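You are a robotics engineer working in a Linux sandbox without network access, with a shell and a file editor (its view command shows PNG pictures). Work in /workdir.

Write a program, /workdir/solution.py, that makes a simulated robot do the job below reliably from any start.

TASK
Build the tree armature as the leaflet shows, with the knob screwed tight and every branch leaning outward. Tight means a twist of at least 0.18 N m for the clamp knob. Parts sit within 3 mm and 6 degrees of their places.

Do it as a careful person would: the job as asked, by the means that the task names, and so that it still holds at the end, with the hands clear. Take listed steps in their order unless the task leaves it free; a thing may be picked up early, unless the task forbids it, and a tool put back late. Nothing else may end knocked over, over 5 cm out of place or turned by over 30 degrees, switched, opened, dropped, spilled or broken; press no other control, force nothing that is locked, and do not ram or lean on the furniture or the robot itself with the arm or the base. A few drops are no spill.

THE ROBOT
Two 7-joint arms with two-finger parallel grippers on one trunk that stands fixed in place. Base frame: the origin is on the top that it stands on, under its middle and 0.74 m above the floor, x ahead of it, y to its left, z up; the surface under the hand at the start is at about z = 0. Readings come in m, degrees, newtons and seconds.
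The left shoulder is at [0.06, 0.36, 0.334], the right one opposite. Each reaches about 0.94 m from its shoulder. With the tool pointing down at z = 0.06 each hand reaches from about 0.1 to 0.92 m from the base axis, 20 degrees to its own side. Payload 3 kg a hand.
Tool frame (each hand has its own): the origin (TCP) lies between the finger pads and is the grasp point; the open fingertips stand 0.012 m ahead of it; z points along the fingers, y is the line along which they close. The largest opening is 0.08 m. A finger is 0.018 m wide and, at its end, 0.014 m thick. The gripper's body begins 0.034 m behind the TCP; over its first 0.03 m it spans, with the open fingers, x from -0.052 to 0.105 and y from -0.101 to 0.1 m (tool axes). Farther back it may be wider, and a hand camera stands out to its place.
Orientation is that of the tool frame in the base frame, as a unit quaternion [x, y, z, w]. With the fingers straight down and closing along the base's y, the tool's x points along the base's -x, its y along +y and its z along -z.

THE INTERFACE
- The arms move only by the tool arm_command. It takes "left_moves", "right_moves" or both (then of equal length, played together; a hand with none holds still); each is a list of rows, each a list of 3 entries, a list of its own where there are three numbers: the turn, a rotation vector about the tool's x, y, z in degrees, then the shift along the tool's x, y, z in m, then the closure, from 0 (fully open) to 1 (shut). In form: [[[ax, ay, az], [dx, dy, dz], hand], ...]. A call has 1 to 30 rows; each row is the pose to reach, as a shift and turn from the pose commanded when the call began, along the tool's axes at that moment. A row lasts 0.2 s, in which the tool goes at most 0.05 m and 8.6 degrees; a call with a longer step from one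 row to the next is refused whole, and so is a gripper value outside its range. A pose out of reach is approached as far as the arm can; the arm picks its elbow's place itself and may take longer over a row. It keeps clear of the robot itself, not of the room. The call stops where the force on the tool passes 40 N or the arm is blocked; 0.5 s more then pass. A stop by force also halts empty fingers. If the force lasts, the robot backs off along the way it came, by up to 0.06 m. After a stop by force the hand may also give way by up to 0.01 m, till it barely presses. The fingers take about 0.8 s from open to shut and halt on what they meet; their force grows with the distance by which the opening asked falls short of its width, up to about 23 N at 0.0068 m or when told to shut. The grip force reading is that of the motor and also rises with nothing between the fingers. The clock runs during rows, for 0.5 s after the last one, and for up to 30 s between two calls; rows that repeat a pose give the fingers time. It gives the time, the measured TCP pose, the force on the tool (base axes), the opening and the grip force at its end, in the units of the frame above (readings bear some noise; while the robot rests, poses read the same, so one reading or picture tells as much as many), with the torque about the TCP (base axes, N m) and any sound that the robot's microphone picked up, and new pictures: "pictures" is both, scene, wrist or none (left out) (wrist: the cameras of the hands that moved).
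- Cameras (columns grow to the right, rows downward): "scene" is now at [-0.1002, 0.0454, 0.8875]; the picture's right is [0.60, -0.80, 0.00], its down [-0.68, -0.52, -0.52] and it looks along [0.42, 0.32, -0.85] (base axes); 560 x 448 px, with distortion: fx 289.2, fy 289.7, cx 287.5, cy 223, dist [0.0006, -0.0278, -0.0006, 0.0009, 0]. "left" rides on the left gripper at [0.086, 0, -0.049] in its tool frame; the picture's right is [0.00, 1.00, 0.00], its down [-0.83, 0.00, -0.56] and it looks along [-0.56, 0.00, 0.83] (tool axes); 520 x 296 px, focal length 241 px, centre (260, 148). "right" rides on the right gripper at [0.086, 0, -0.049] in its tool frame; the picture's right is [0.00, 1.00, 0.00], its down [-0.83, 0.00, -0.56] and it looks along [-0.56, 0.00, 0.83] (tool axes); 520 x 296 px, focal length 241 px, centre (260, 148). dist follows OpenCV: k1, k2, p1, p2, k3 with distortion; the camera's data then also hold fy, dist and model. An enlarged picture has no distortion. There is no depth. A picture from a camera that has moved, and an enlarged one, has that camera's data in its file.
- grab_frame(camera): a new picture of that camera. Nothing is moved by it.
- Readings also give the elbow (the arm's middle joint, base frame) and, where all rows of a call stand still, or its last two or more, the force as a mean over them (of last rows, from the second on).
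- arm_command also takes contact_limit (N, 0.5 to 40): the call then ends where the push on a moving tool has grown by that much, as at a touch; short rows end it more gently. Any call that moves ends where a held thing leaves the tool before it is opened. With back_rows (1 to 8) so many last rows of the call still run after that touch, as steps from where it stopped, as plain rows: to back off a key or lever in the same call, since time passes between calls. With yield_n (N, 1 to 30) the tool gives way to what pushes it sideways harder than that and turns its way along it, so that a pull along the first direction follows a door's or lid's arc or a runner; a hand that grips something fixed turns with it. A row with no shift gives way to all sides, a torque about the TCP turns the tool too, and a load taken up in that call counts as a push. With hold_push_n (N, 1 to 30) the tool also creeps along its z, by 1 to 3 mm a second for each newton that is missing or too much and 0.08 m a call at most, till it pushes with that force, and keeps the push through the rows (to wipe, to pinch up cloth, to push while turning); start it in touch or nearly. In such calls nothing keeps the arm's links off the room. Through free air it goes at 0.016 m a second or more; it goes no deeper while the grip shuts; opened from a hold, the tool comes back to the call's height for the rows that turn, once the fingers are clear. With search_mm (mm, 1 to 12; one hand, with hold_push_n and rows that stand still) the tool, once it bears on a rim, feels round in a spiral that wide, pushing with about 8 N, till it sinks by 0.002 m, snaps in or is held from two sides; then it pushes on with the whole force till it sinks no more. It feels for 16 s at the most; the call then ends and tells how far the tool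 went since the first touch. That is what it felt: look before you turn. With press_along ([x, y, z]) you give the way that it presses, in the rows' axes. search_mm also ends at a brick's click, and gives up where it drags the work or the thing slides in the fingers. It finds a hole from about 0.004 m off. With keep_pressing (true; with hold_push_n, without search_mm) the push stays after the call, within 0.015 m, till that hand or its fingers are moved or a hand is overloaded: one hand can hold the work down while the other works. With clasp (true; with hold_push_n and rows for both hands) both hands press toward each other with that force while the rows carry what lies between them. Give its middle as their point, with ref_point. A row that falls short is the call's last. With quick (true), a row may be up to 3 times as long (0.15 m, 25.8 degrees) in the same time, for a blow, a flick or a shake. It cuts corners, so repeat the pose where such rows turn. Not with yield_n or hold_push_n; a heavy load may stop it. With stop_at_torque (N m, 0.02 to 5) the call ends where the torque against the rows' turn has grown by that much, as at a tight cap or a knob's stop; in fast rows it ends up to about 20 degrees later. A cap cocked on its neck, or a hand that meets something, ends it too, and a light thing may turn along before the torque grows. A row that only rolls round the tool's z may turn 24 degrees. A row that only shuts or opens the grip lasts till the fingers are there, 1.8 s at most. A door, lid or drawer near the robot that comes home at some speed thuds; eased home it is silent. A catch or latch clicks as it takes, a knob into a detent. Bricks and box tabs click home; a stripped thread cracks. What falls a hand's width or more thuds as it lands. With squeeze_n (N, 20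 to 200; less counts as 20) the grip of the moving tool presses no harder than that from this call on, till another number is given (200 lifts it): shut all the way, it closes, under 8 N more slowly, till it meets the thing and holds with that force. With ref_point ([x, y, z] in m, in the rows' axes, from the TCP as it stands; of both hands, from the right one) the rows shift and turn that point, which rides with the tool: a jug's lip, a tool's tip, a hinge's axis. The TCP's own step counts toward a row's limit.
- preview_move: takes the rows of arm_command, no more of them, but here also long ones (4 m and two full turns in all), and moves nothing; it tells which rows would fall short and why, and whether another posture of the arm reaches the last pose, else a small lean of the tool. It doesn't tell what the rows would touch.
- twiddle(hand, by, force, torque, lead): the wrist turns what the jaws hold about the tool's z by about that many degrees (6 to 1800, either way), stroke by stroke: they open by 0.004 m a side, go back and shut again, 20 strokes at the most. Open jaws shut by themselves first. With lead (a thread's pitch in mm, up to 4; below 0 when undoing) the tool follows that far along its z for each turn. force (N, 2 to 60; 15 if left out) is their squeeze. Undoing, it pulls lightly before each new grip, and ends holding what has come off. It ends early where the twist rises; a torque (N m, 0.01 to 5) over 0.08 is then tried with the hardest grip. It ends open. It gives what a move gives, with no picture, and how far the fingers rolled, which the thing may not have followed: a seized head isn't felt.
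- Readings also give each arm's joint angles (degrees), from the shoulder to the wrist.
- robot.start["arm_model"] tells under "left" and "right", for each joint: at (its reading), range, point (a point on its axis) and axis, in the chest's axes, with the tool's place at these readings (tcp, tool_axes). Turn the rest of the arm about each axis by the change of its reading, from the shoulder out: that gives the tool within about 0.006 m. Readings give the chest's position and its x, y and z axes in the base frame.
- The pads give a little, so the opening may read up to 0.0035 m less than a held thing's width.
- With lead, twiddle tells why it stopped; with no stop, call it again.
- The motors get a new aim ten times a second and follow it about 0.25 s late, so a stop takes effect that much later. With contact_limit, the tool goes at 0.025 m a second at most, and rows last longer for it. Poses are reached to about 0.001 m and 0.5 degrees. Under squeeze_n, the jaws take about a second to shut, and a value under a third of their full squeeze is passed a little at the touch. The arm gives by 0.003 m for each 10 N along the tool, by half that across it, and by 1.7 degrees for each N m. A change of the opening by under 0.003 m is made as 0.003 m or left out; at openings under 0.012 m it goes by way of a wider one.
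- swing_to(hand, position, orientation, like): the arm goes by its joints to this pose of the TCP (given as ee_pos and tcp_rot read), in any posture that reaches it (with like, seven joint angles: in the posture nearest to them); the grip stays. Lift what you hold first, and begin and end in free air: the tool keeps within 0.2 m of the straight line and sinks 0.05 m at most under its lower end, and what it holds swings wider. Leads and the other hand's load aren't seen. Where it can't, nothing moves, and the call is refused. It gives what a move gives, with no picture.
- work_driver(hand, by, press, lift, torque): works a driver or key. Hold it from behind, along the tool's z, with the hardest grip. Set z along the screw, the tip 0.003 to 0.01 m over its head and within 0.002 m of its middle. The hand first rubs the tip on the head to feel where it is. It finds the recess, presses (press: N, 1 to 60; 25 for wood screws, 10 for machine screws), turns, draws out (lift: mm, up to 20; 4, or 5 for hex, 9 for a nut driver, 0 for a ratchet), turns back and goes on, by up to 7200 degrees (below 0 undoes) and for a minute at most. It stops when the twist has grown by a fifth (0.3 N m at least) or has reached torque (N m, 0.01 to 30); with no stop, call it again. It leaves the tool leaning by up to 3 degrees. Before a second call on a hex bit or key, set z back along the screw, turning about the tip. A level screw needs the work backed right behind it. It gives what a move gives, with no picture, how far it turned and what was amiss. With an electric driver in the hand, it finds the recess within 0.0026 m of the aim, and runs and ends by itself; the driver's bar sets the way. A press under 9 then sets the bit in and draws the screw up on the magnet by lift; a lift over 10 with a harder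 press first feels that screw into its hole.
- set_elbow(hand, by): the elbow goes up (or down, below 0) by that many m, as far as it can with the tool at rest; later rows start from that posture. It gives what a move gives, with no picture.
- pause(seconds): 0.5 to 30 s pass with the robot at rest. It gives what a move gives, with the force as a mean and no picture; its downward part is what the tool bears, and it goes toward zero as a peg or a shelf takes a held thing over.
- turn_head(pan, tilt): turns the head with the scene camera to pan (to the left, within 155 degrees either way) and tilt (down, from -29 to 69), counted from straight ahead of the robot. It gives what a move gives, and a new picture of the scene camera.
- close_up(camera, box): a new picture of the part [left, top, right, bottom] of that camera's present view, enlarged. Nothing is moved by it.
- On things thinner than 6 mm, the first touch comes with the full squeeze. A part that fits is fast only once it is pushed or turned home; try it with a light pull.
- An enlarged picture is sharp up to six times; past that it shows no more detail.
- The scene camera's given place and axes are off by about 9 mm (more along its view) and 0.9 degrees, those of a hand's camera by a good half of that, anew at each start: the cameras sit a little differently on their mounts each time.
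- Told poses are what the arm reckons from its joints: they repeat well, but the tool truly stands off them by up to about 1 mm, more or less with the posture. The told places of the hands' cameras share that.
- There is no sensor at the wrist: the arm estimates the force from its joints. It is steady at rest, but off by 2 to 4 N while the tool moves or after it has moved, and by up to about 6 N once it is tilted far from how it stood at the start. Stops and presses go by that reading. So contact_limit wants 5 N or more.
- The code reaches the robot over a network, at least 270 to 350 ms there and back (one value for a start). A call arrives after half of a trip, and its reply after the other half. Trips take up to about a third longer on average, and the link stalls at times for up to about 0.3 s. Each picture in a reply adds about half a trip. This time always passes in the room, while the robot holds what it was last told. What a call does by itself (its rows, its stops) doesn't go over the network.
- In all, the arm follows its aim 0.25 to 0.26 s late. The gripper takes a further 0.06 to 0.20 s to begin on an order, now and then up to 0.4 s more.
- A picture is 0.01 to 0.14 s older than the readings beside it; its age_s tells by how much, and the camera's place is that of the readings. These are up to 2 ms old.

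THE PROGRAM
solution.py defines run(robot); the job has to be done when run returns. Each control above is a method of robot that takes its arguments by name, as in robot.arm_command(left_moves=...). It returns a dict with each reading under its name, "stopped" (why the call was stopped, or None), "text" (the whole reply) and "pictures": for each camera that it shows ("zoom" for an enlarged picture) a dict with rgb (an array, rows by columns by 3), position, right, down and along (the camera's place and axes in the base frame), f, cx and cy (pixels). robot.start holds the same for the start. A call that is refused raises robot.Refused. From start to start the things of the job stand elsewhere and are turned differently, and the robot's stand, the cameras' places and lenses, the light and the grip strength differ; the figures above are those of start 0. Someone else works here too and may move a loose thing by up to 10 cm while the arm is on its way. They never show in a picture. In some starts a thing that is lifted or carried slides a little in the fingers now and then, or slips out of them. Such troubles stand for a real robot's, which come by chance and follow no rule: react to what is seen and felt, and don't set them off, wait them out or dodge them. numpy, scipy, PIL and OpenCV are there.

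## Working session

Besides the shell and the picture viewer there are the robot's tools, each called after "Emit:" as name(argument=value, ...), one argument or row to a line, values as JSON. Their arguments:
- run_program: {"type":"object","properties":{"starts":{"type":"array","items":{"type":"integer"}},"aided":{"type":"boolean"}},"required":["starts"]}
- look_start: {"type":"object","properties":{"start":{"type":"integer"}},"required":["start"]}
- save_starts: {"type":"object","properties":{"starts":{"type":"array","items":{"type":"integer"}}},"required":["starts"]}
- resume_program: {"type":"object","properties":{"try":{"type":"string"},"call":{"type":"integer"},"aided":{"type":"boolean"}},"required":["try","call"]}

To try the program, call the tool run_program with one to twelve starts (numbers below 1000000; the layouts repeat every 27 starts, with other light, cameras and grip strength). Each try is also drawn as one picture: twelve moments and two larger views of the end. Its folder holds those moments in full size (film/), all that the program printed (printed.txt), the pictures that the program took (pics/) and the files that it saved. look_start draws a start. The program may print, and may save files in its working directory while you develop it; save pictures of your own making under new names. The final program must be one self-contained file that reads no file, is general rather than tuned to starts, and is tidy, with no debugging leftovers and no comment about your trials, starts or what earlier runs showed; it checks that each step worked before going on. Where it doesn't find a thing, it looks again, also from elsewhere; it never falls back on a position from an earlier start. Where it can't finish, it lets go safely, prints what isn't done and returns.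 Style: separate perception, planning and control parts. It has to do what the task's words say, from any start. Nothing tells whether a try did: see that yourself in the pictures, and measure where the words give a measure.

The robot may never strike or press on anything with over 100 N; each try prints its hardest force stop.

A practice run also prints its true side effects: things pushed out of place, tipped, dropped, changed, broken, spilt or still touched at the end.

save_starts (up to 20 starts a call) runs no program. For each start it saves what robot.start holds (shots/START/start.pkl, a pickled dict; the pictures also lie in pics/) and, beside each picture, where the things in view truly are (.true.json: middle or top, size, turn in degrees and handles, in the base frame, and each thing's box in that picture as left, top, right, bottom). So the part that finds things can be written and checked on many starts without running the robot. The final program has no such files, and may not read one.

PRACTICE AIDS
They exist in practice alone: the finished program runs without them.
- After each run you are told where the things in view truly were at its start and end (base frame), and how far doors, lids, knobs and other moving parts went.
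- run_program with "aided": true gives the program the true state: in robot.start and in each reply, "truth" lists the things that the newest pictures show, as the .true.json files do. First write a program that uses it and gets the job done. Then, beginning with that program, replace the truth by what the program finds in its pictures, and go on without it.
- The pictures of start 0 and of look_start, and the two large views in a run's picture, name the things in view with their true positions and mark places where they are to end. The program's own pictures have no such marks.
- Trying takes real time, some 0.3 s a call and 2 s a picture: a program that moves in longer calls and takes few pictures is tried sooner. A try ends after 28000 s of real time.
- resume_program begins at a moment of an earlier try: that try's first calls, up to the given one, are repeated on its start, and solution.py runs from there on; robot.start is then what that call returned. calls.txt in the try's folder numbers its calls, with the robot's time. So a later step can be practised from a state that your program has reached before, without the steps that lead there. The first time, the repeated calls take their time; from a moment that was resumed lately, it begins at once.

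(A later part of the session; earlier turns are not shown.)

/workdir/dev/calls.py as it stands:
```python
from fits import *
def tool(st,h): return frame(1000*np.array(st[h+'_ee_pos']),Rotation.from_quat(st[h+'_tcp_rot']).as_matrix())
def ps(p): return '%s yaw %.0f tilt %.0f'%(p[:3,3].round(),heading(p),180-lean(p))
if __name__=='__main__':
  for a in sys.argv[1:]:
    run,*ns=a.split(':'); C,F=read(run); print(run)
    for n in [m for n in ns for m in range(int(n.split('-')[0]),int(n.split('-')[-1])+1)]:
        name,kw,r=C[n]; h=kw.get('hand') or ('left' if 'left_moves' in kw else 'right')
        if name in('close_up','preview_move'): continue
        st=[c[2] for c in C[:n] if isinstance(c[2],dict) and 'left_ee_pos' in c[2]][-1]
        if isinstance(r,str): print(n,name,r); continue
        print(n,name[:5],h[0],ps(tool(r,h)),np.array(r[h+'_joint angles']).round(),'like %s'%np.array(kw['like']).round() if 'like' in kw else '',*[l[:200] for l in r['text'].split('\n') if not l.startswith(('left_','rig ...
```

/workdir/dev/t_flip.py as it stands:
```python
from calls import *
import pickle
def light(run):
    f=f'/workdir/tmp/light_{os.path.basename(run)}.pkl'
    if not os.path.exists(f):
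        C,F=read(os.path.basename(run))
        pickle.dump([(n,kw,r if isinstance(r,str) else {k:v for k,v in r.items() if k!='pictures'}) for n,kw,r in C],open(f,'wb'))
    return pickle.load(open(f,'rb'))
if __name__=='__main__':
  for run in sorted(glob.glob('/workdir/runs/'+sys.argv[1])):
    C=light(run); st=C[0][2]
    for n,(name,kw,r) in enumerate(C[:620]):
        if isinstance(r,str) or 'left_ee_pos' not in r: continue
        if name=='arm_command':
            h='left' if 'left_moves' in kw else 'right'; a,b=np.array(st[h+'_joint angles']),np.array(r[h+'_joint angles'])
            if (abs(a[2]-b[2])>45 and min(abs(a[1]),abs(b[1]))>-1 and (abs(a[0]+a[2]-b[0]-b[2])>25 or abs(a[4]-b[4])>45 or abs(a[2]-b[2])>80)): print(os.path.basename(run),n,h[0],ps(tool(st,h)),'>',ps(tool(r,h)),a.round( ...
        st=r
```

Emit:
run_program(
  starts=[54,55,57,58,59,60,62,63,64,65,66,67],
  aided=true,
)

```text
start 54: the program ran to its end; ended at 244 s after 122 calls; force stops 0; side effects: ar large is still touched; picture: runs/020_start54/film.png
truly, at the start (base frame, m): armature board middle [0.313, 0.389, 0.023], turned -90.0 degrees; square post middle [0.364, 0.521, 0.082], turned -95.0 degrees; large cork ring middle [0.201, 0.196, 0.008], turned -107.0 degrees; medium cork ring middle [0.162, 0.081, 0.008], turned -74.0 degrees; small cork ring middle [0.184, 0.271, 0.008], turned -107.0 degrees; four-way hub middle [0.377, 0.213, 0.01], turned -87.0 degrees; two-way hub middle [0.496, 0.115, 0.01], turned -101.0 degrees; long branch middle [0.417, 0.753, 0.055], turned -5.0 degrees; long branch middle [0.413, 0.716, 0.055], turned -5.0 degrees; long branch middle [0.41, 0.678, 0.055], turned -5.0 degrees; long branch middle [0.406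, 0.64, 0.055], turned -5.0 degrees; short branch middle [0.386, 0.604, 0.043], turned -5.0 degrees; short branch middle [0.382, 0.566, 0.043], turned -5.0 degrees; clamp knob middle [0.288, 0.635, 0.01], turned -171.0 degrees; armature leaflet middle [0.582, 0.438, 0.133], turned -94.0 degrees; branch holder middle [0.384, 0.636, 0.011], turned -95.0 degrees
truly, at the end (base frame, m): armature board middle [0.371, 0.129, 0.023], turned -90.0 degrees; square post middle [0.371, 0.129, 0.102], turned 179.0 degrees; large cork ring middle [0.372, 0.128, 0.317], turned 174.0 degrees; medium cork ring middle [0.162, 0.081, 0.008], turned -74.0 degrees; small cork ring middle [0.184, 0.271, 0.008], turned -107.0 degrees; four-way hub middle [0.281, 0.717, 0.01], turned 97.0 degrees; spacer middle [0.221, 0.521, 0.015], turned -89.0 degrees; two-way hub middle [0.496, 0.115, 0.01], turned -101.0 degrees; long branch middle [0.417, 0.753, 0.055], turned -5.0 degrees; long branch middle [0.413, 0.716, 0.055], turned -5.0 degrees; long branch middle [0.41, 0.678, 0.055], turned -5.0 degrees; long branch middle [0.406, 0.64, 0.055], turned -5.0 degrees; short branch middle [0.386, 0.604, 0.043], turned -5.0 degrees; short branch middle [0.382, 0.566, 0.043], turned -5.0 degrees; clamp knob middle [0.288, 0.635, 0.01], turned -171.0 degrees; branch holder middle [0.383, 0.636, 0.011], turned -95.0 degrees
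Trying again: there is no way for the large ring to its place
Trying again: there is no way for the large ring to its place
Trying again: there is no way for the large ring to its place
Trying again: there is no way for the large ring to its place
Trying again: there is no way for the large ring to its place
Trying again: there is no way for the large ring to its place
Giving up: there is no way for the large ring to its place
Trying again: there is no way for the large ring to its place
Trying again: there is no way for the large ring to its place
Trying again: there is no way for the large ring to its place
Trying again: there is no way for the large ring to its place
Trying again: there is no way for the large ring to its place
Trying again: there is no way for the large ring to its place
Giving up: there is no way for the large ring to its place
Not done: fit the large ring, fit the medium ring, fit the small ring, fit the four-way hub, fit the two-way hub, fit the spacer, fit the knob, fit the long branch, fit the long branch, fit the long branch, fit the long branch, fit the short branch, fit the short branch, tighten the knob
clock 244 wall 426 calls 122

start 55: the program ran to its end; ended at 970 s after 480 calls; force stops 0; side effects: none; picture: runs/020_start55/film.png
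truly, at the start (base frame, m): armature board middle [0.281, 0.265, 0.023], turned -100.0 degrees; square post middle [0.448, 0.416, 0.082], turned -73.0 degrees; large cork ring middle [0.179, 0.075, 0.008], turned -107.0 degrees; medium cork ring middle [0.175, -0.077, 0.008], turned -82.0 degrees; small cork ring middle [0.29, 0.092, 0.008], turned -84.0 degrees; four-way hub middle [0.427, 0.092, 0.01], turned -89.0 degrees; two-way hub middle [0.376, -0.057, 0.01], turned -115.0 degrees; long branch middle [0.409, 0.651, 0.055], turned 17.0 degrees; long branch middle [0.42, 0.615, 0.055], turned 17.0 degrees; long branch middle [0.431, 0.578, 0.055], turned 17.0 degrees; long branch middle [0.442, 0.542, 0.055], turned 17.0 degrees; short branch middle [0.437, 0.501, 0.043], turned 17.0 degrees; short branch middle [0.448, 0.464, 0.043], turned 17.0 degrees; branch holder middle [0.422, 0.53, 0.011], turned -73.0 degrees; armature leaflet middle [0.624, 0.27, 0.133], turned -90.0 degrees
truly, at the end (base frame, m): armature board middle [0.411, 0.255, 0.023], turned -101.0 degrees; square post middle [0.411, 0.255, 0.102], turned 171.0 degrees; large cork ring middle [0.411, 0.255, 0.057], turned -100.0 degrees; medium cork ring middle [0.411, 0.255, 0.073], turned -100.0 degrees; small cork ring middle [0.411, 0.255, 0.089], turned -100.0 degrees; four-way hub middle [0.411, 0.255, 0.107], turned -100.0 degrees; spacer middle [0.411, 0.255, 0.132], turned -100.0 degrees; two-way hub middle [0.411, 0.255, 0.157], turned -99.0 degrees; long branch middle [0.483, 0.242, 0.15], turned -10.0 degrees; long branch middle [0.338, 0.267, 0.15], turned 170.0 degrees; long branch middle [0.424, 0.327, 0.15], turned 80.0 degrees; long branch middle [0.398, 0.182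, 0.15], turned -100.0 degrees; short branch middle [0.418, 0.294, 0.188], turned 81.0 degrees; short branch middle [0.405, 0.215, 0.188], turned -99.0 degrees; clamp knob middle [0.411, 0.255, 0.177], turned 117.0 degrees; tall log middle [0.41, -0.405, 0.06], turned 180.0 degrees
The armature is built.
clock 970 wall 2705 calls 480

start 57: the program ran to its end; ended at 4225 s after 1022 calls; force stops 0; side effects: none; picture: runs/020_start57/film.png
truly, at the start (base frame, m): armature board middle [0.304, 0.268, 0.023], turned -86.0 degrees; square post middle [0.393, 0.457, 0.082], turned -87.0 degrees; large cork ring middle [0.203, 0.069, 0.008], turned -97.0 degrees; medium cork ring middle [0.168, -0.02, 0.008], turned -77.0 degrees; small cork ring middle [0.276, 0.07, 0.008], turned -73.0 degrees; four-way hub middle [0.378, 0.077, 0.01], turned -94.0 degrees; spacer middle [0.327, 0.394, 0.015], turned -96.0 degrees; two-way hub middle [0.503, 0.005, 0.01], turned -81.0 degrees; long branch middle [0.411, 0.695, 0.055], turned 3.0 degrees; long branch middle [0.413, 0.657, 0.055], turned 3.0 degrees; long branch middle [0.415, 0.619, 0.055], turned 3.0 degrees; long branch middle [0.417, 0.581, 0.055], turned 3.0 degrees; short branch middle [0.402, 0.542, 0.043], turned 3.0 degrees; short branch middle [0.404, 0.504, 0.043], turned 3.0 degrees; clamp knob middle [0.292, 0.5, 0.01], turned -146.0 degrees; branch holder middle [0.395, 0.574, 0.011], turned -87.0 degrees
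truly, at the end (base frame, m): armature board middle [0.4, 0.167, 0.023], turned -85.0 degrees; square post middle [0.399, 0.17, 0.102], turned -85.0 degrees; large cork ring middle [0.4, 0.168, 0.057], turned -85.0 degrees; medium cork ring middle [0.399, 0.169, 0.073], turned -85.0 degrees; small cork ring middle [0.399, 0.169, 0.089], turned -85.0 degrees; four-way hub middle [0.399, 0.17, 0.107], turned 2.0 degrees; spacer middle [0.399, 0.171, 0.132], turned 94.0 degrees; two-way hub middle [0.399, 0.172, 0.157], turned -86.0 degrees; long branch middle [0.396, 0.246, 0.147], turned 92.0 degrees; long branch middle [0.327, 0.646, 0.033], turned -171.0 degrees; long branch middle [0.326, 0.169, 0.15], turned -178.0 degrees; long branch middle [0.473, 0.175, 0.15], turned 2.0 degrees; short branch middle [0.397, 0.213, 0.186], turned 94.0 degrees; short branch middle [0.402, 0.134, 0.19], turned -86.0 degrees; clamp knob middle [0.399, 0.173, 0.177], turned 166.0 degrees; tall log middle [0.41, -0.405, 0.06], turned 180.0 degrees
Trying again: the long branch has slipped out of the left hand
Trying again: not found: long branch
Trying again: the long branch is out of reach
Trying again: the long branch is out of reach
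Trying again: the long branch is out of reach
Giving up: the long branch is out of reach
Not done: fit the long branch
clock 4225 wall 10337 calls 1022

start 58: the program ran to its end; ended at 1099 s after 507 calls; force stops 0; side effects: none; picture: runs/020_start58/film.png
truly, at the start (base frame, m): armature board middle [0.364, 0.255, 0.023], turned -81.0 degrees; square post middle [0.393, 0.455, 0.082], turned -101.0 degrees; large cork ring middle [0.184, 0.103, 0.008], turned -103.0 degrees; medium cork ring middle [0.213, -0.056, 0.008], turned -112.0 degrees; small cork ring middle [0.143, 0.231, 0.008], turned -119.0 degrees; four-way hub middle [0.402, 0.084, 0.01], turned -95.0 degrees; spacer middle [0.37, 0.389, 0.015], turned -53.0 degrees; two-way hub middle [0.492, -0.047, 0.01], turned -101.0 degrees; long branch middle [0.468, 0.681, 0.055], turned -11.0 degrees; long branch middle [0.461, 0.644, 0.055], turned -11.0 degrees; long branch middle [0.454, 0.607, 0.055], turned -11.0 degrees; long branch middle [0.446, 0.569, 0.055], turned -11.0 degrees; short branch middle [0.423, 0.535, 0.043], turned -11.0 degrees; short branch middle [0.415, 0.498, 0.043], turned -11.0 degrees; armature leaflet middle [0.607, 0.239, 0.133], turned -92.0 degrees; branch holder middle [0.424, 0.568, 0.011], turned -101.0 degrees
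truly, at the end (base frame, m): armature board middle [0.373, 0.125, 0.023], turned -81.0 degrees; square post middle [0.373, 0.125, 0.102], turned -170.0 degrees; large cork ring middle [0.373, 0.125, 0.057], turned -81.0 degrees; medium cork ring middle [0.373, 0.124, 0.073], turned -171.0 degrees; small cork ring middle [0.373, 0.124, 0.089], turned -81.0 degrees; four-way hub middle [0.373, 0.124, 0.107], turned -171.0 degrees; spacer middle [0.373, 0.125, 0.132], turned 9.0 degrees; two-way hub middle [0.374, 0.125, 0.157], turned -81.0 degrees; long branch middle [0.446, 0.136, 0.15], turned 9.0 degrees; long branch middle [0.3, 0.113, 0.15], turned -171.0 degrees; long branch middle [0.362, 0.197, 0.15], turned 99.0 degrees; long branch middle [0.385, 0.052, 0.15], turned -81.0 degrees; short branch middle [0.367, 0.164, 0.188], turned 99.0 degrees; short branch middle [0.38, 0.086, 0.188], turned -81.0 degrees; clamp knob middle [0.373, 0.125, 0.177], turned 144.0 degrees; tall log middle [0.41, -0.405, 0.06], turned 180.0 degrees
Trying again: the grip missed the spacer
The armature is built.
clock 1099 wall 2956 calls 507

start 59: the program ran to its end; ended at 1009 s after 482 calls; force stops 0; side effects: none; picture: runs/020_start59/film.png
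truly, at the start (base frame, m): armature board middle [0.355, 0.363, 0.023], turned -81.0 degrees; square post middle [0.378, 0.528, 0.082], turned -102.0 degrees; large cork ring middle [0.293, 0.146, 0.008], turned -81.0 degrees; medium cork ring middle [0.236, 0.058, 0.008], turned -125.0 degrees; small cork ring middle [0.302, 0.223, 0.008], turned -107.0 degrees; four-way hub middle [0.398, 0.192, 0.01], turned -94.0 degrees; spacer middle [0.217, 0.53, 0.015], turned -90.0 degrees; two-way hub middle [0.371, 0.057, 0.01], turned -90.0 degrees; long branch middle [0.456, 0.753, 0.055], turned -12.0 degrees; long branch middle [0.448, 0.716, 0.055], turned -12.0 degrees; long branch middle [0.44, 0.678, 0.055], turned -12.0 degrees; long branch middle [0.433, 0.641, 0.055], turned -12.0 degrees; short branch middle [0.408, 0.607, 0.043], turned -12.0 degrees; short branch middle [0.401, 0.57, 0.043], turned -12.0 degrees; clamp knob middle [0.306, 0.61, 0.01], turned 155.0 degrees; armature leaflet middle [0.614, 0.341, 0.133], turned -89.0 degrees
truly, at the end (base frame, m): armature board middle [0.402, 0.263, 0.023], turned -82.0 degrees; square post middle [0.403, 0.263, 0.102], turned 97.0 degrees; large cork ring middle [0.403, 0.263, 0.057], turned -84.0 degrees; medium cork ring middle [0.402, 0.263, 0.073], turned 7.0 degrees; small cork ring middle [0.402, 0.263, 0.089], turned -83.0 degrees; four-way hub middle [0.402, 0.263, 0.107], turned 6.0 degrees; spacer middle [0.403, 0.263, 0.132], turned -85.0 degrees; two-way hub middle [0.403, 0.263, 0.157], turned -84.0 degrees; long branch middle [0.394, 0.336, 0.15], turned 96.0 degrees; long branch middle [0.41, 0.189, 0.15], turned -84.0 degrees; long branch middle [0.329, 0.255, 0.15], turned -174.0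 degrees; long branch middle [0.476, 0.27, 0.15], turned 6.0 degrees; short branch middle [0.399, 0.303, 0.188], turned 96.0 degrees; short branch middle [0.407, 0.223, 0.188], turned -84.0 degrees; clamp knob middle [0.403, 0.263, 0.177], turned 102.0 degrees; tall log middle [0.41, -0.305, 0.06], turned 180.0 degrees
The armature is built.
clock 1008 wall 2675 calls 482

start 60: the program ran to its end; ended at 1107 s after 524 calls; force stops 0; side effects: none; picture: runs/020_start60/film.png
truly, at the start (base frame, m): armature board middle [0.355, 0.277, 0.023], turned -102.0 degrees; square post middle [0.375, 0.455, 0.082], turned -109.0 degrees; large cork ring middle [0.178, 0.027, 0.008], turned -100.0 degrees; medium cork ring middle [0.276, -0.022, 0.008], turned -57.0 degrees; small cork ring middle [0.235, 0.096, 0.008], turned -93.0 degrees; four-way hub middle [0.438, 0.096, 0.01], turned -78.0 degrees; spacer middle [0.296, 0.44, 0.015], turned -102.0 degrees; two-way hub middle [0.401, -0.05, 0.01], turned -112.0 degrees; long branch middle [0.479, 0.669, 0.055], turned -19.0 degrees; long branch middle [0.467, 0.633, 0.055], turned -19.0 degrees; long branch middle [0.455, 0.597, 0.055], turned -19.0 degrees; long branch middle [0.443, 0.561, 0.055], turned -19.0 degrees; short branch middle [0.415, 0.53, 0.043], turned -19.0 degrees; short branch middle [0.403, 0.494, 0.043], turned -19.0 degrees; clamp knob middle [0.297, 0.543, 0.01], turned -149.0 degrees; branch holder middle [0.42, 0.562, 0.011], turned -109.0 degrees
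truly, at the end (base frame, m): armature board middle [0.385, 0.139, 0.023], turned -105.0 degrees; square post middle [0.385, 0.139, 0.102], turned 164.0 degrees; large cork ring middle [0.385, 0.139, 0.057], turned -107.0 degrees; medium cork ring middle [0.385, 0.139, 0.073], turned -108.0 degrees; small cork ring middle [0.385, 0.139, 0.089], turned 162.0 degrees; four-way hub middle [0.385, 0.139, 0.107], turned -108.0 degrees; spacer middle [0.385, 0.139, 0.132], turned -106.0 degrees; two-way hub middle [0.385, 0.139, 0.157], turned -106.0 degrees; long branch middle [0.455, 0.117, 0.15], turned -18.0 degrees; long branch middle [0.315, 0.161, 0.15], turned 162.0 degrees; long branch middle [0.407, 0.209, 0.15], turned 72.0 degrees; long branch middle [0.363, 0.069, 0.15], turned -108.0 degrees; short branch middle [0.397, 0.177, 0.188], turned 74.0 degrees; short branch middle [0.374, 0.101, 0.188], turned -106.0 degrees; clamp knob middle [0.385, 0.139, 0.177], turned 126.0 degrees; tall log middle [0.41, -0.405, 0.06], turned 180.0 degrees
Trying again: the grip missed the knob
Trying again: the long branch has slipped out of the left hand
The armature is built.
clock 1107 wall 2983 calls 524

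start 62: the program ran to its end; ended at 980 s after 468 calls; force stops 0; side effects: none; picture: runs/020_start62/film.png
truly, at the start (base frame, m): armature board middle [0.335, 0.255, 0.023], turned -83.0 degrees; square post middle [0.358, 0.407, 0.082], turned -102.0 degrees; large cork ring middle [0.278, 0.043, 0.008], turned -88.0 degrees; medium cork ring middle [0.188, -0.022, 0.008], turned -63.0 degrees; small cork ring middle [0.147, 0.188, 0.008], turned -88.0 degrees; four-way hub middle [0.404, 0.083, 0.01], turned -81.0 degrees; spacer middle [0.294, 0.41, 0.015], turned -76.0 degrees; two-way hub middle [0.371, -0.08, 0.01], turned -90.0 degrees; long branch middle [0.439, 0.631, 0.055], turned -12.0 degrees; long branch middle [0.431, 0.594, 0.055], turned -12.0 degrees; long branch middle [0.423, 0.557, 0.055], turned -12.0 degrees; long branch middle [0.414, 0.52, 0.055], turned -12.0 degrees; short branch middle [0.39, 0.486, 0.043], turned -12.0 degrees; short branch middle [0.382, 0.449, 0.043], turned -12.0 degrees; branch holder middle [0.391, 0.519, 0.011], turned -102.0 degrees; armature leaflet middle [0.613, 0.196, 0.133], turned -91.0 degrees
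truly, at the end (base frame, m): armature board middle [0.405, 0.245, 0.023], turned -83.0 degrees; square post middle [0.405, 0.245, 0.102], turned -83.0 degrees; large cork ring middle [0.405, 0.245, 0.057], turned -81.0 degrees; medium cork ring middle [0.405, 0.245, 0.073], turned -83.0 degrees; small cork ring middle [0.405, 0.245, 0.089], turned 7.0 degrees; four-way hub middle [0.406, 0.245, 0.107], turned 7.0 degrees; spacer middle [0.406, 0.245, 0.132], turned -83.0 degrees; two-way hub middle [0.405, 0.245, 0.157], turned -83.0 degrees; long branch middle [0.397, 0.318, 0.15], turned 97.0 degrees; long branch middle [0.414, 0.172, 0.15], turned -83.0 degrees; long branch middle [0.332, 0.237, 0.15], turned -173.0 degrees; long branch middle [0.479, 0.254, 0.15], turned 7.0 degrees; short branch middle [0.401, 0.285, 0.188], turned 97.0 degrees; short branch middle [0.411, 0.206, 0.188], turned -83.0 degrees; clamp knob middle [0.405, 0.245, 0.177], turned 160.0 degrees; tall log middle [0.41, -0.405, 0.06], turned 180.0 degrees
Trying again: the long branch has slipped out of the left hand
The armature is built.
clock 980 wall 2658 calls 468

start 63: the program ran to its end; ended at 957 s after 446 calls; force stops 0; side effects: none; picture: runs/020_start63/film.png
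truly, at the start (base frame, m): armature board middle [0.353, 0.274, 0.023], turned -92.0 degrees; square post middle [0.408, 0.43, 0.082], turned -89.0 degrees; large cork ring middle [0.181, 0.117, 0.008], turned -118.0 degrees; medium cork ring middle [0.177, -0.069, 0.008], turned -98.0 degrees; small cork ring middle [0.276, 0.123, 0.008], turned -103.0 degrees; four-way hub middle [0.387, 0.09, 0.01], turned -109.0 degrees; spacer middle [0.337, 0.396, 0.015], turned -116.0 degrees; two-way hub middle [0.481, -0.052, 0.01], turned -116.0 degrees; long branch middle [0.436, 0.666, 0.055], turned 1.0 degrees; long branch middle [0.437, 0.628, 0.055], turned 1.0 degrees; long branch middle [0.437, 0.59, 0.055], turned 1.0 degrees; long branch middle [0.437, 0.552, 0.055], turned 1.0 degrees; short branch middle [0.421, 0.514, 0.043], turned 1.0 degrees; short branch middle [0.421, 0.476, 0.043], turned 1.0 degrees; armature leaflet middle [0.617, 0.248, 0.133], turned -90.0 degrees; branch holder middle [0.415, 0.546, 0.011], turned -89.0 degrees
truly, at the end (base frame, m): armature board middle [0.413, 0.254, 0.023], turned -92.0 degrees; square post middle [0.413, 0.254, 0.102], turned -92.0 degrees; large cork ring middle [0.413, 0.255, 0.057], turned 88.0 degrees; medium cork ring middle [0.413, 0.254, 0.073], turned 88.0 degrees; small cork ring middle [0.413, 0.254, 0.089], turned 178.0 degrees; four-way hub middle [0.413, 0.255, 0.107], turned -92.0 degrees; spacer middle [0.413, 0.254, 0.132], turned 177.0 degrees; two-way hub middle [0.413, 0.255, 0.157], turned -92.0 degrees; long branch middle [0.415, 0.328, 0.15], turned 88.0 degrees; long branch middle [0.411, 0.181, 0.15], turned -92.0 degrees; long branch middle [0.34, 0.258, 0.15], turned 178.0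 degrees; long branch middle [0.487, 0.253, 0.15], turned -2.0 degrees; short branch middle [0.415, 0.294, 0.188], turned 88.0 degrees; short branch middle [0.412, 0.215, 0.188], turned -92.0 degrees; clamp knob middle [0.413, 0.254, 0.177], turned 162.0 degrees; tall log middle [0.41, -0.405, 0.06], turned 180.0 degrees
The armature is built.
clock 957 wall 2389 calls 446

start 64: the program ran to its end; ended at 1051 s after 471 calls; force stops 0; side effects: none; picture: runs/020_start64/film.png
truly, at the start (base frame, m): armature board middle [0.369, 0.259, 0.023], turned -93.0 degrees; square post middle [0.359, 0.42, 0.082], turned -98.0 degrees; large cork ring middle [0.185, 0.06, 0.008], turned -71.0 degrees; medium cork ring middle [0.246, -0.022, 0.008], turned -91.0 degrees; small cork ring middle [0.188, 0.141, 0.008], turned -100.0 degrees; four-way hub middle [0.396, 0.095, 0.01], turned -97.0 degrees; spacer middle [0.282, 0.448, 0.015], turned -60.0 degrees; two-way hub middle [0.4, -0.03, 0.01], turned -70.0 degrees; long branch middle [0.422, 0.649, 0.055], turned -8.0 degrees; long branch middle [0.417, 0.612, 0.055], turned -8.0 degrees; long branch middle [0.412, 0.574, 0.055], turned -8.0 degrees; long branch middle [0.406, 0.536, 0.055], turned -8.0 degrees; short branch middle [0.384, 0.501, 0.043], turned -8.0 degrees; short branch middle [0.379, 0.463, 0.043], turned -8.0 degrees; clamp knob middle [0.272, 0.5, 0.01], turned 174.0 degrees; armature leaflet middle [0.602, 0.243, 0.133], turned -85.0 degrees
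truly, at the end (base frame, m): armature board middle [0.389, 0.139, 0.023], turned -95.0 degrees; large cork ring middle [0.389, 0.139, 0.057], turned -6.0 degrees; medium cork ring middle [0.389, 0.139, 0.073], turned 174.0 degrees; small cork ring middle [0.389, 0.139, 0.089], turned -96.0 degrees; four-way hub middle [0.389, 0.139, 0.107], turned 174.0 degrees; spacer middle [0.389, 0.139, 0.132], turned -96.0 degrees; two-way hub middle [0.389, 0.139, 0.157], turned -95.0 degrees; long branch middle [0.381, 0.066, 0.15], turned -96.0 degrees; long branch middle [0.397, 0.212, 0.15], turned 84.0 degrees; long branch middle [0.462, 0.131, 0.15], turned -6.0 degrees; long branch middle [0.315, 0.147, 0.15], turned 174.0 degrees; short branch middle [0.393, 0.178, 0.188], turned 85.0 degrees; short branch middle [0.385, 0.099, 0.188], turned -95.0 degrees; clamp knob middle [0.389, 0.139, 0.177], turned 102.0 degrees; tall log middle [0.41, -0.405, 0.06], turned 180.0 degrees; medium log middle [0.395, -0.325, 0.042], turned -140.0 degrees
Trying again: the fingers did not get round the four-way hub
The armature is built.
clock 1050 wall 2804 calls 471

start 65: the program ran to its end; ended at 1026 s after 472 calls; force stops 0; side effects: none; picture: runs/020_start65/film.png
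truly, at the start (base frame, m): armature board middle [0.344, 0.264, 0.023], turned -83.0 degrees; square post middle [0.376, 0.457, 0.082], turned -107.0 degrees; large cork ring middle [0.176, 0.025, 0.008], turned -87.0 degrees; medium cork ring middle [0.266, 0.005, 0.008], turned -111.0 degrees; small cork ring middle [0.205, 0.208, 0.008], turned -60.0 degrees; four-way hub middle [0.386, 0.076, 0.01], turned -79.0 degrees; spacer middle [0.269, 0.42, 0.015], turned -123.0 degrees; two-way hub middle [0.379, -0.078, 0.01], turned -87.0 degrees; long branch middle [0.476, 0.673, 0.055], turned -17.0 degrees; long branch middle [0.464, 0.637, 0.055], turned -17.0 degrees; long branch middle [0.453, 0.601, 0.055], turned -17.0 degrees; long branch middle [0.442, 0.564, 0.055], turned -17.0 degrees; short branch middle [0.414, 0.533, 0.043], turned -17.0 degrees; short branch middle [0.403, 0.497, 0.043], turned -17.0 degrees; clamp knob middle [0.271, 0.48, 0.01], turned 166.0 degrees; armature leaflet middle [0.594, 0.151, 0.133], turned -98.0 degrees
truly, at the end (base frame, m): armature board middle [0.373, 0.145, 0.023], turned -83.0 degrees; square post middle [0.373, 0.145, 0.102], turned -82.0 degrees; large cork ring middle [0.373, 0.145, 0.057], turned -84.0 degrees; medium cork ring middle [0.373, 0.145, 0.073], turned -84.0 degrees; small cork ring middle [0.373, 0.145, 0.089], turned -84.0 degrees; four-way hub middle [0.373, 0.144, 0.107], turned -84.0 degrees; spacer middle [0.373, 0.144, 0.132], turned -84.0 degrees; two-way hub middle [0.373, 0.145, 0.157], turned -83.0 degrees; long branch middle [0.446, 0.153, 0.15], turned 6.0 degrees; long branch middle [0.3, 0.136, 0.15], turned -174.0 degrees; long branch middle [0.364, 0.218, 0.15], turned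 96.0 degrees; long branch middle [0.381, 0.071, 0.15], turned -84.0 degrees; short branch middle [0.369, 0.184, 0.188], turned 97.0 degrees; short branch middle [0.378, 0.105, 0.188], turned -83.0 degrees; clamp knob middle [0.373, 0.145, 0.177], turned 109.0 degrees; tall log middle [0.41, -0.405, 0.06], turned 180.0 degrees
The armature is built.
clock 1025 wall 2808 calls 472

start 66: the program ran to its end; ended at 1101 s after 503 calls; force stops 0; side effects: none; picture: runs/020_start66/film.png
truly, at the start (base frame, m): armature board middle [0.331, 0.371, 0.023], turned -101.0 degrees; square post middle [0.436, 0.522, 0.082], turned -76.0 degrees; large cork ring middle [0.178, 0.185, 0.008], turned -92.0 degrees; medium cork ring middle [0.168, 0.06, 0.008], turned -115.0 degrees; small cork ring middle [0.272, 0.204, 0.008], turned -77.0 degrees; four-way hub middle [0.386, 0.17, 0.01], turned -94.0 degrees; two-way hub middle [0.47, 0.077, 0.01], turned -91.0 degrees; long branch middle [0.409, 0.759, 0.055], turned 14.0 degrees; long branch middle [0.418, 0.722, 0.055], turned 14.0 degrees; long branch middle [0.427, 0.685, 0.055], turned 14.0 degrees; long branch middle [0.436, 0.648, 0.055], turned 14.0 degrees; short branch middle [0.429, 0.607, 0.043], turned 14.0 degrees; short branch middle [0.438, 0.57, 0.043], turned 14.0 degrees; branch holder middle [0.416, 0.637, 0.011], turned -76.0 degrees; short log middle [0.38, -0.145, 0.025], turned -100.0 degrees; medium log middle [0.395, -0.225, 0.042], turned -140.0 degrees
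truly, at the end (base frame, m): armature board middle [0.401, 0.244, 0.023], turned -102.0 degrees; square post middle [0.401, 0.244, 0.102], turned -101.0 degrees; large cork ring middle [0.401, 0.245, 0.057], turned -12.0 degrees; medium cork ring middle [0.402, 0.245, 0.073], turned -102.0 degrees; small cork ring middle [0.401, 0.245, 0.089], turned -102.0 degrees; four-way hub middle [0.401, 0.245, 0.107], turned -12.0 degrees; spacer middle [0.401, 0.245, 0.132], turned 168.0 degrees; two-way hub middle [0.402, 0.245, 0.157], turned -102.0 degrees; long branch middle [0.418, 0.317, 0.15], turned 78.0 degrees; long branch middle [0.385, 0.173, 0.15], turned -102.0 degrees; long branch middle [0.329, 0.26, 0.15], turned 168.0 degrees; long branch middle [0.474, 0.229, 0.15], turned -12.0 degrees; short branch middle [0.41, 0.284, 0.188], turned 78.0 degrees; short branch middle [0.394, 0.206, 0.188], turned -102.0 degrees; clamp knob middle [0.401, 0.244, 0.177], turned 73.0 degrees; tall log middle [0.41, -0.305, 0.06], turned 180.0 degrees
Trying again: the grip missed the small ring
The armature is built.
clock 1101 wall 2835 calls 503

start 67: the program ran to its end; ended at 937 s after 457 calls; force stops 0; side effects: none; picture: runs/020_start67/film.png
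truly, at the start (base frame, m): armature board middle [0.352, 0.28, 0.023], turned -88.0 degrees; square post middle [0.396, 0.413, 0.082], turned -92.0 degrees; large cork ring middle [0.288, 0.044, 0.008], turned -85.0 degrees; medium cork ring middle [0.309, -0.051, 0.008], turned -102.0 degrees; small cork ring middle [0.281, 0.143, 0.008], turned -121.0 degrees; four-way hub middle [0.404, 0.079, 0.01], turned -79.0 degrees; two-way hub middle [0.374, -0.047, 0.01], turned -102.0 degrees; long branch middle [0.433, 0.648, 0.055], turned -2.0 degrees; long branch middle [0.432, 0.61, 0.055], turned -2.0 degrees; long branch middle [0.431, 0.572, 0.055], turned -2.0 degrees; long branch middle [0.43, 0.534, 0.055], turned -2.0 degrees; short branch middle [0.412, 0.497, 0.043], turned -2.0 degrees; short branch middle [0.411, 0.459, 0.043], turned -2.0 degrees; branch holder middle [0.407, 0.529, 0.011], turned -92.0 degrees; armature leaflet middle [0.622, 0.2, 0.133], turned -91.0 degrees
truly, at the end (base frame, m): armature board middle [0.422, 0.243, 0.023], turned -89.0 degrees; square post middle [0.422, 0.243, 0.102], turned -89.0 degrees; large cork ring middle [0.422, 0.243, 0.057], turned 90.0 degrees; medium cork ring middle [0.422, 0.243, 0.073], turned -90.0 degrees; small cork ring middle [0.422, 0.243, 0.089], turned -90.0 degrees; four-way hub middle [0.421, 0.243, 0.107], turned 180.0 degrees; spacer middle [0.422, 0.243, 0.132], turned -90.0 degrees; two-way hub middle [0.422, 0.243, 0.157], turned -89.0 degrees; long branch middle [0.421, 0.169, 0.15], turned -90.0 degrees; long branch middle [0.422, 0.316, 0.15], turned 90.0 degrees; long branch middle [0.495, 0.242, 0.15], turned 0.0 degrees; long branch middle [0.348, 0.243, 0.15], turned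 180.0 degrees; short branch middle [0.422, 0.283, 0.188], turned 91.0 degrees; short branch middle [0.423, 0.203, 0.188], turned -89.0 degrees; clamp knob middle [0.422, 0.243, 0.177], turned 83.0 degrees; tall log middle [0.41, -0.405, 0.06], turned 180.0 degrees
The armature is built.
clock 936 wall 2584 calls 457
```

```bash
cd /workdir; tail -n +18 runs/020_start54/trace.txt | head -40 | cut -c1-200; echo; sed -n '/TROUBLE order the long/,+60p' runs/020_start57/trace.txt | grep -v "FIND\|glide err" | cut -c1-200 | head -50
```

```text
81 163s   fit  post 0.92/125 [-0.  -0.1 -0.1  0.2 -0.1  0.4] at [364.8 521.4   4.4] 
83 170s   feel err [0.2 0.4 0.  0.1 0.1 0.1] at [364.4 521.8 131.3] F [-0.6  1.5  1.7] w 31.8 
83 170s REACH post left tilt 15 yaw 175 cost 0.1 [-24.9  -4.7  -0.8 157.3 -11.6  40.9 -21.2]
84 172s   grip at [364.4 521.7 131.5] F [-0.6  1.5  2. ] w 16.0 27.1
90 183s   fit  board 0.82/204 [-0.5 -0.3 -0.5 -0.   0.   0.3] at [371.4 128.3  -0.5] 
91 183s   fit held post 0.90/88 [-0.2 -0.2 -1.4 -0.1 -0.   0.5] at [371.3 127.7  77.5] 
93 189s   feel err [ 1.   0.8 -4.9  0.1 -0.   0.3] at [372.7 128.9 151.4] F [-0.1  1.2  2.2] w 16.0 stopped in row 12 (left hand): the force on the tool changed
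93 189s INSERT post True ((0, 0),) tilt 15 [-0.5  0.3  1.   0.  -0.1 -0.3]
96 193s   fit  board 0.89/152 [-0.1 -0.   0.   0.   0.  -0.2] at [371.3 128.3   0. ] 
97 193s   fit  post 0.92/125 [-0.2  0.1 -0.1  0.3  0.1 -0.4] at [371.6 128.1  24.9] 
97 193s MOUNTED post wall 334
102 204s   glide err [-1.   0.3  0.6 -0.   0.  -0. ]
107 214s   fit  large ring 0.92/148 [-0.4  0.4 -0.1  0.   0.   1. ] at [200.2 196.3  -0.1] 
109 222s   feel err [-0.4  0.1 -0.1  0.2 -0.   0.2] at [200.2 195.9  17. ] F [-0.6  0.5  0.3] w 76.0 
109 222s REACH large ring right tilt 0 yaw 73 cost 0.2 [  80.2   36.2   -3.9  119.6    6.1   24.4 -181.5]
110 224s   grip at [200.3 195.9  17.1] F [-0.6  0.5  0.3] w 57.0 26.7
116 232s   fit  board 0.90/125 [-0.5  0.8  0.3 -0.  -0.   0.2] at [370.8 129.1   0.3] 
117 232s   fit  post 1.00/81 [-0.   0.  -0.2 -0.2 -0.4  0.4] at [370.9 128.9  25. ] 
118 232s   fit held large ring 0.95/148 [-0.1  0.1  0.5  0.   0.   0.4] at [371.5 128.8 227.4] 
120 240s   feel err [ -0.1  -1.2 -28.1   0.2   0.2   0.1] at [371.4 130.1 180.8] F [-0.3 -0.9 -0.2] w 56.6 stopped in row 16 (right hand): the force on the tool change
121 242s   glide err [ 0.2  1.4 -0.1  0.   0.   0.1]
121 242s INSERT large ring False ((0, 0),) tilt 0 [ -0.2  -0.4 107.    0.2  -0.2  -0.2]
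121 242s NOWAY right inf [380.  319.7   3.8]
121 242s NOWAY right inf [380.  319.7   3.8]
121 242s NOWAY right inf [380.  319.7   3.8]
121 242s NOWAY right inf [380.  319.7   3.8]
121 242s TROUBLE set_down there is no way for the large ring to its place
122 244s   glide err [ 0.3  0.8 -0.2 -0.1 -0.3 -0.1]
122 244s NOWAY right inf [380.  319.7   3.8]
122 244s NOWAY right inf [380.  319.7   3.8]
122 244s NOWAY right inf [380.  319.7   3.8]
122 244s NOWAY right inf [380.  319.7   3.8]
122 244s TROUBLE set_down there is no way for the large ring to its place
122 244s NOWAY right inf [380.  319.7   3.8]
122 244s NOWAY right inf [380.  319.7   3.8]
122 244s NOWAY right inf [380.  319.7   3.8]
122 244s NOWAY right inf [380.  319.7   3.8]
122 244s TROUBLE set_down there is no way for the large ring to its place
122 244s NOWAY right inf [380.  319.7   3.8]
122 244s NOWAY right inf [380.  319.7   3.8]

326 772s TROUBLE order the long branch has slipped out of the left hand
343 799s RECOVER long branch 3 False ['0.69/185 [684. 688.  77.]', '0.67/167 [703. 670.  54.]', '0.64/215 [420. 682. -13.]', '0.59/327 [412. 619.  56.]'] 12s
348 822s RECOVER long branch 4 False ['0.79/334 [415. 617.  55.]', '0.67/133 [776. 716. -20.]', '0.66/179 [422. 657.   6.]', '0.65/414 [414. 618.  57.]'] 13s
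350 840s   elbow [ -24.8  -18.7  -12.3  144.4  -14.2   40.7 -149.7]
354 845s RECOVER long branch 5 False ['0.80/419 [415. 618.  55.]', '0.72/276 [749. 646.   2.]', '0.66/183 [422. 651.   8.]', '0.66/300 [763. 672. -10.]'] 14s
359 866s RECOVER long branch 6 False ['0.82/322 [415. 620.  55.]', '0.65/181 [421. 666.   3.]', '0.65/264 [423. 663.   6.]', '0.63/163 [421. 655.   2.]'] 16s
368 894s RECOVER long branch 7 False ['0.82/322 [415. 620.  55.]', '0.65/181 [421. 666.   3.]', '0.65/264 [423. 663.   6.]', '0.63/163 [421. 655.   2.]'] 20s
373 922s RECOVER long branch 8 False ['0.82/322 [415. 620.  55.]', '0.70/176 [394. 133. 109.]', '0.68/409 [755. 756.  -5.]', '0.65/181 [421. 666.   3.]'] 18s
378 950s RECOVER long branch 9 False ['0.82/322 [415. 620.  55.]', '0.65/181 [421. 666.   3.]', '0.65/264 [423. 663.   6.]', '0.65/412 [751. 760.  -1.]'] 18s
387 981s RECOVER long branch 10 False ['0.82/322 [415. 620.  55.]', '0.65/181 [421. 666.   3.]', '0.65/264 [423. 663.   6.]', '0.63/163 [421. 655.   2.]'] 18s
392 1006s RECOVER long branch 11 False ['0.81/382 [414. 620.  54.]', '0.75/260 [422. 666.   6.]', '0.74/564 [745. 759.   4.]', '0.74/576 [745. 759.   4.]'] 23s
397 1036s RECOVER long branch 12 False ['0.81/382 [414. 620.  54.]', '0.75/260 [422. 666.   6.]', '0.70/531 [748. 731.   1.]', '0.65/181 [421. 666.   3.]'] 25s
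402 1072s RECOVER long branch 13 False ['0.70/531 [748. 731.   1.]', '0.69/171 [421. 655.  -1.]', '0.69/281 [422. 657.  11.]', '0.65/181 [421. 666.   3.]'] 23s
407 1102s RECOVER long branch 14 False ['0.70/531 [748. 731.   1.]', '0.69/171 [421. 655.  -1.]', '0.69/281 [422. 657.  11.]', '0.65/181 [421. 666.   3.]'] 24s
412 1133s RECOVER long branch 15 False ['0.70/531 [748. 731.   1.]', '0.69/171 [421. 655.  -1.]', '0.69/281 [422. 657.  11.]', '0.65/181 [421. 666.   3.]'] 30s
417 1173s RECOVER long branch 16 False ['0.74/107 [396. 138.  62.]', '0.70/531 [748. 731.   1.]', '0.69/171 [421. 655.  -1.]', '0.69/281 [422. 657.  11.]'] 20s
422 1202s RECOVER long branch 17 False ['0.70/531 [748. 731.   1.]', '0.69/281 [422. 657.  11.]', '0.65/181 [421. 666.   3.]', '0.64/576 [743. 748.   5.]'] 22s
431 1239s RECOVER long branch 18 False ['0.70/531 [748. 731.   1.]', '0.69/281 [422. 657.  11.]', '0.65/181 [421. 666.   3.]', '0.64/576 [743. 748.   5.]'] 32s
436 1278s RECOVER long branch 19 False ['0.70/531 [748. 731.   1.]', '0.69/281 [422. 657.  11.]', '0.65/181 [421. 666.   3.]', '0.64/576 [743. 748.   5.]'] 29s
441 1312s RECOVER long branch 20 False ['0.70/531 [748. 731.   1.]', '0.69/281 [422. 657.  11.]', '0.65/181 [421. 666.   3.]', '0.64/576 [743. 748.   5.]'] 41s
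441 1312s RECOVER long branch 20 False ['0.70/531 [748. 731.   1.]', '0.69/281 [422. 657.  11.]', '0.65/181 [421. 666.   3.]', '0.64/576 [743. 748.   5.]'] 27s
441 1312s TROUBLE search not found: long branch
460 1371s RECOVER long branch 3 False ['0.78/335 [415. 619.  56.]', '0.69/176 [698. 680.  60.]', '0.64/127 [742. 689.   4.]', '0.61/183 [722. 653.  31.]'] 11s
465 1394s RECOVER long branch 4 False ['0.84/441 [415. 619.  55.]', '0.78/454 [415. 619.  55.]', '0.77/464 [415. 619.  55.]', '0.67/263 [421. 669.   6.]'] 16s
467 1415s   elbow [ -25.   -18.7  -12.2  144.4  -14.1   40.5 -150. ]
471 1419s RECOVER long branch 5 False ['0.82/390 [415. 618.  56.]', '0.73/338 [369. 652.  18.]', '0.72/351 [368. 652.  19.]', '0.70/269 [422. 661.   8.]'] 18s
476 1445s RECOVER long branch 6 False ['0.83/63 [421. 655.  -5.]', '0.78/399 [416. 618.  56.]', '0.69/432 [760. 734.  -9.]', '0.64/310 [422. 661.   9.]'] 17s
485 1474s RECOVER long branch 7 False ['0.83/63 [421. 655.  -5.]', '0.78/399 [416. 618.  56.]', '0.69/432 [760. 734.  -9.]', '0.68/132 [421. 658.   9.]'] 16s
490 1497s RECOVER long branch 8 False ['0.83/63 [421. 655.  -5.]', '0.78/399 [416. 618.  56.]', '0.69/432 [760. 734.  -9.]', '0.68/132 [421. 658.   9.]'] 25s
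```

```bash
cd /workdir/dev; python t_flip.py '020*' | cut -c1-200; cd ..; grep -c "INSERT.*False" runs/020_*/trace.txt | tr '\n' ' '; grep -h "REFUSED\|NOWAY\|preview" runs/020_start[56][5-9]/trace.txt runs/020_start6[0-4]/trace.txt | cut -c1-160 | head -20
```

```text
runs/020_start54/trace.txt:1 runs/020_start55/trace.txt:5 runs/020_start57/trace.txt:0 runs/020_start58/trace.txt:0 runs/020_start59/trace.txt:0 runs/020_start60/trace.txt:2 runs/020_start62/trace.txt:0 runs/020_start63/trace.txt:0 runs/020_start64/trace.txt:0 runs/020_start65/trace.txt:2 runs/020_start66/trace.txt:0 runs/020_start67/trace.txt:2 431 924s   preview left hand would fall short: row 3 (row 3: the arm would meet the robot's body; short by 0.06 m and 0.0 degrees; another posture of the arm re
431 924s NOWAY left 6.1226117131472755 [379.4 448.4  61. ]
```

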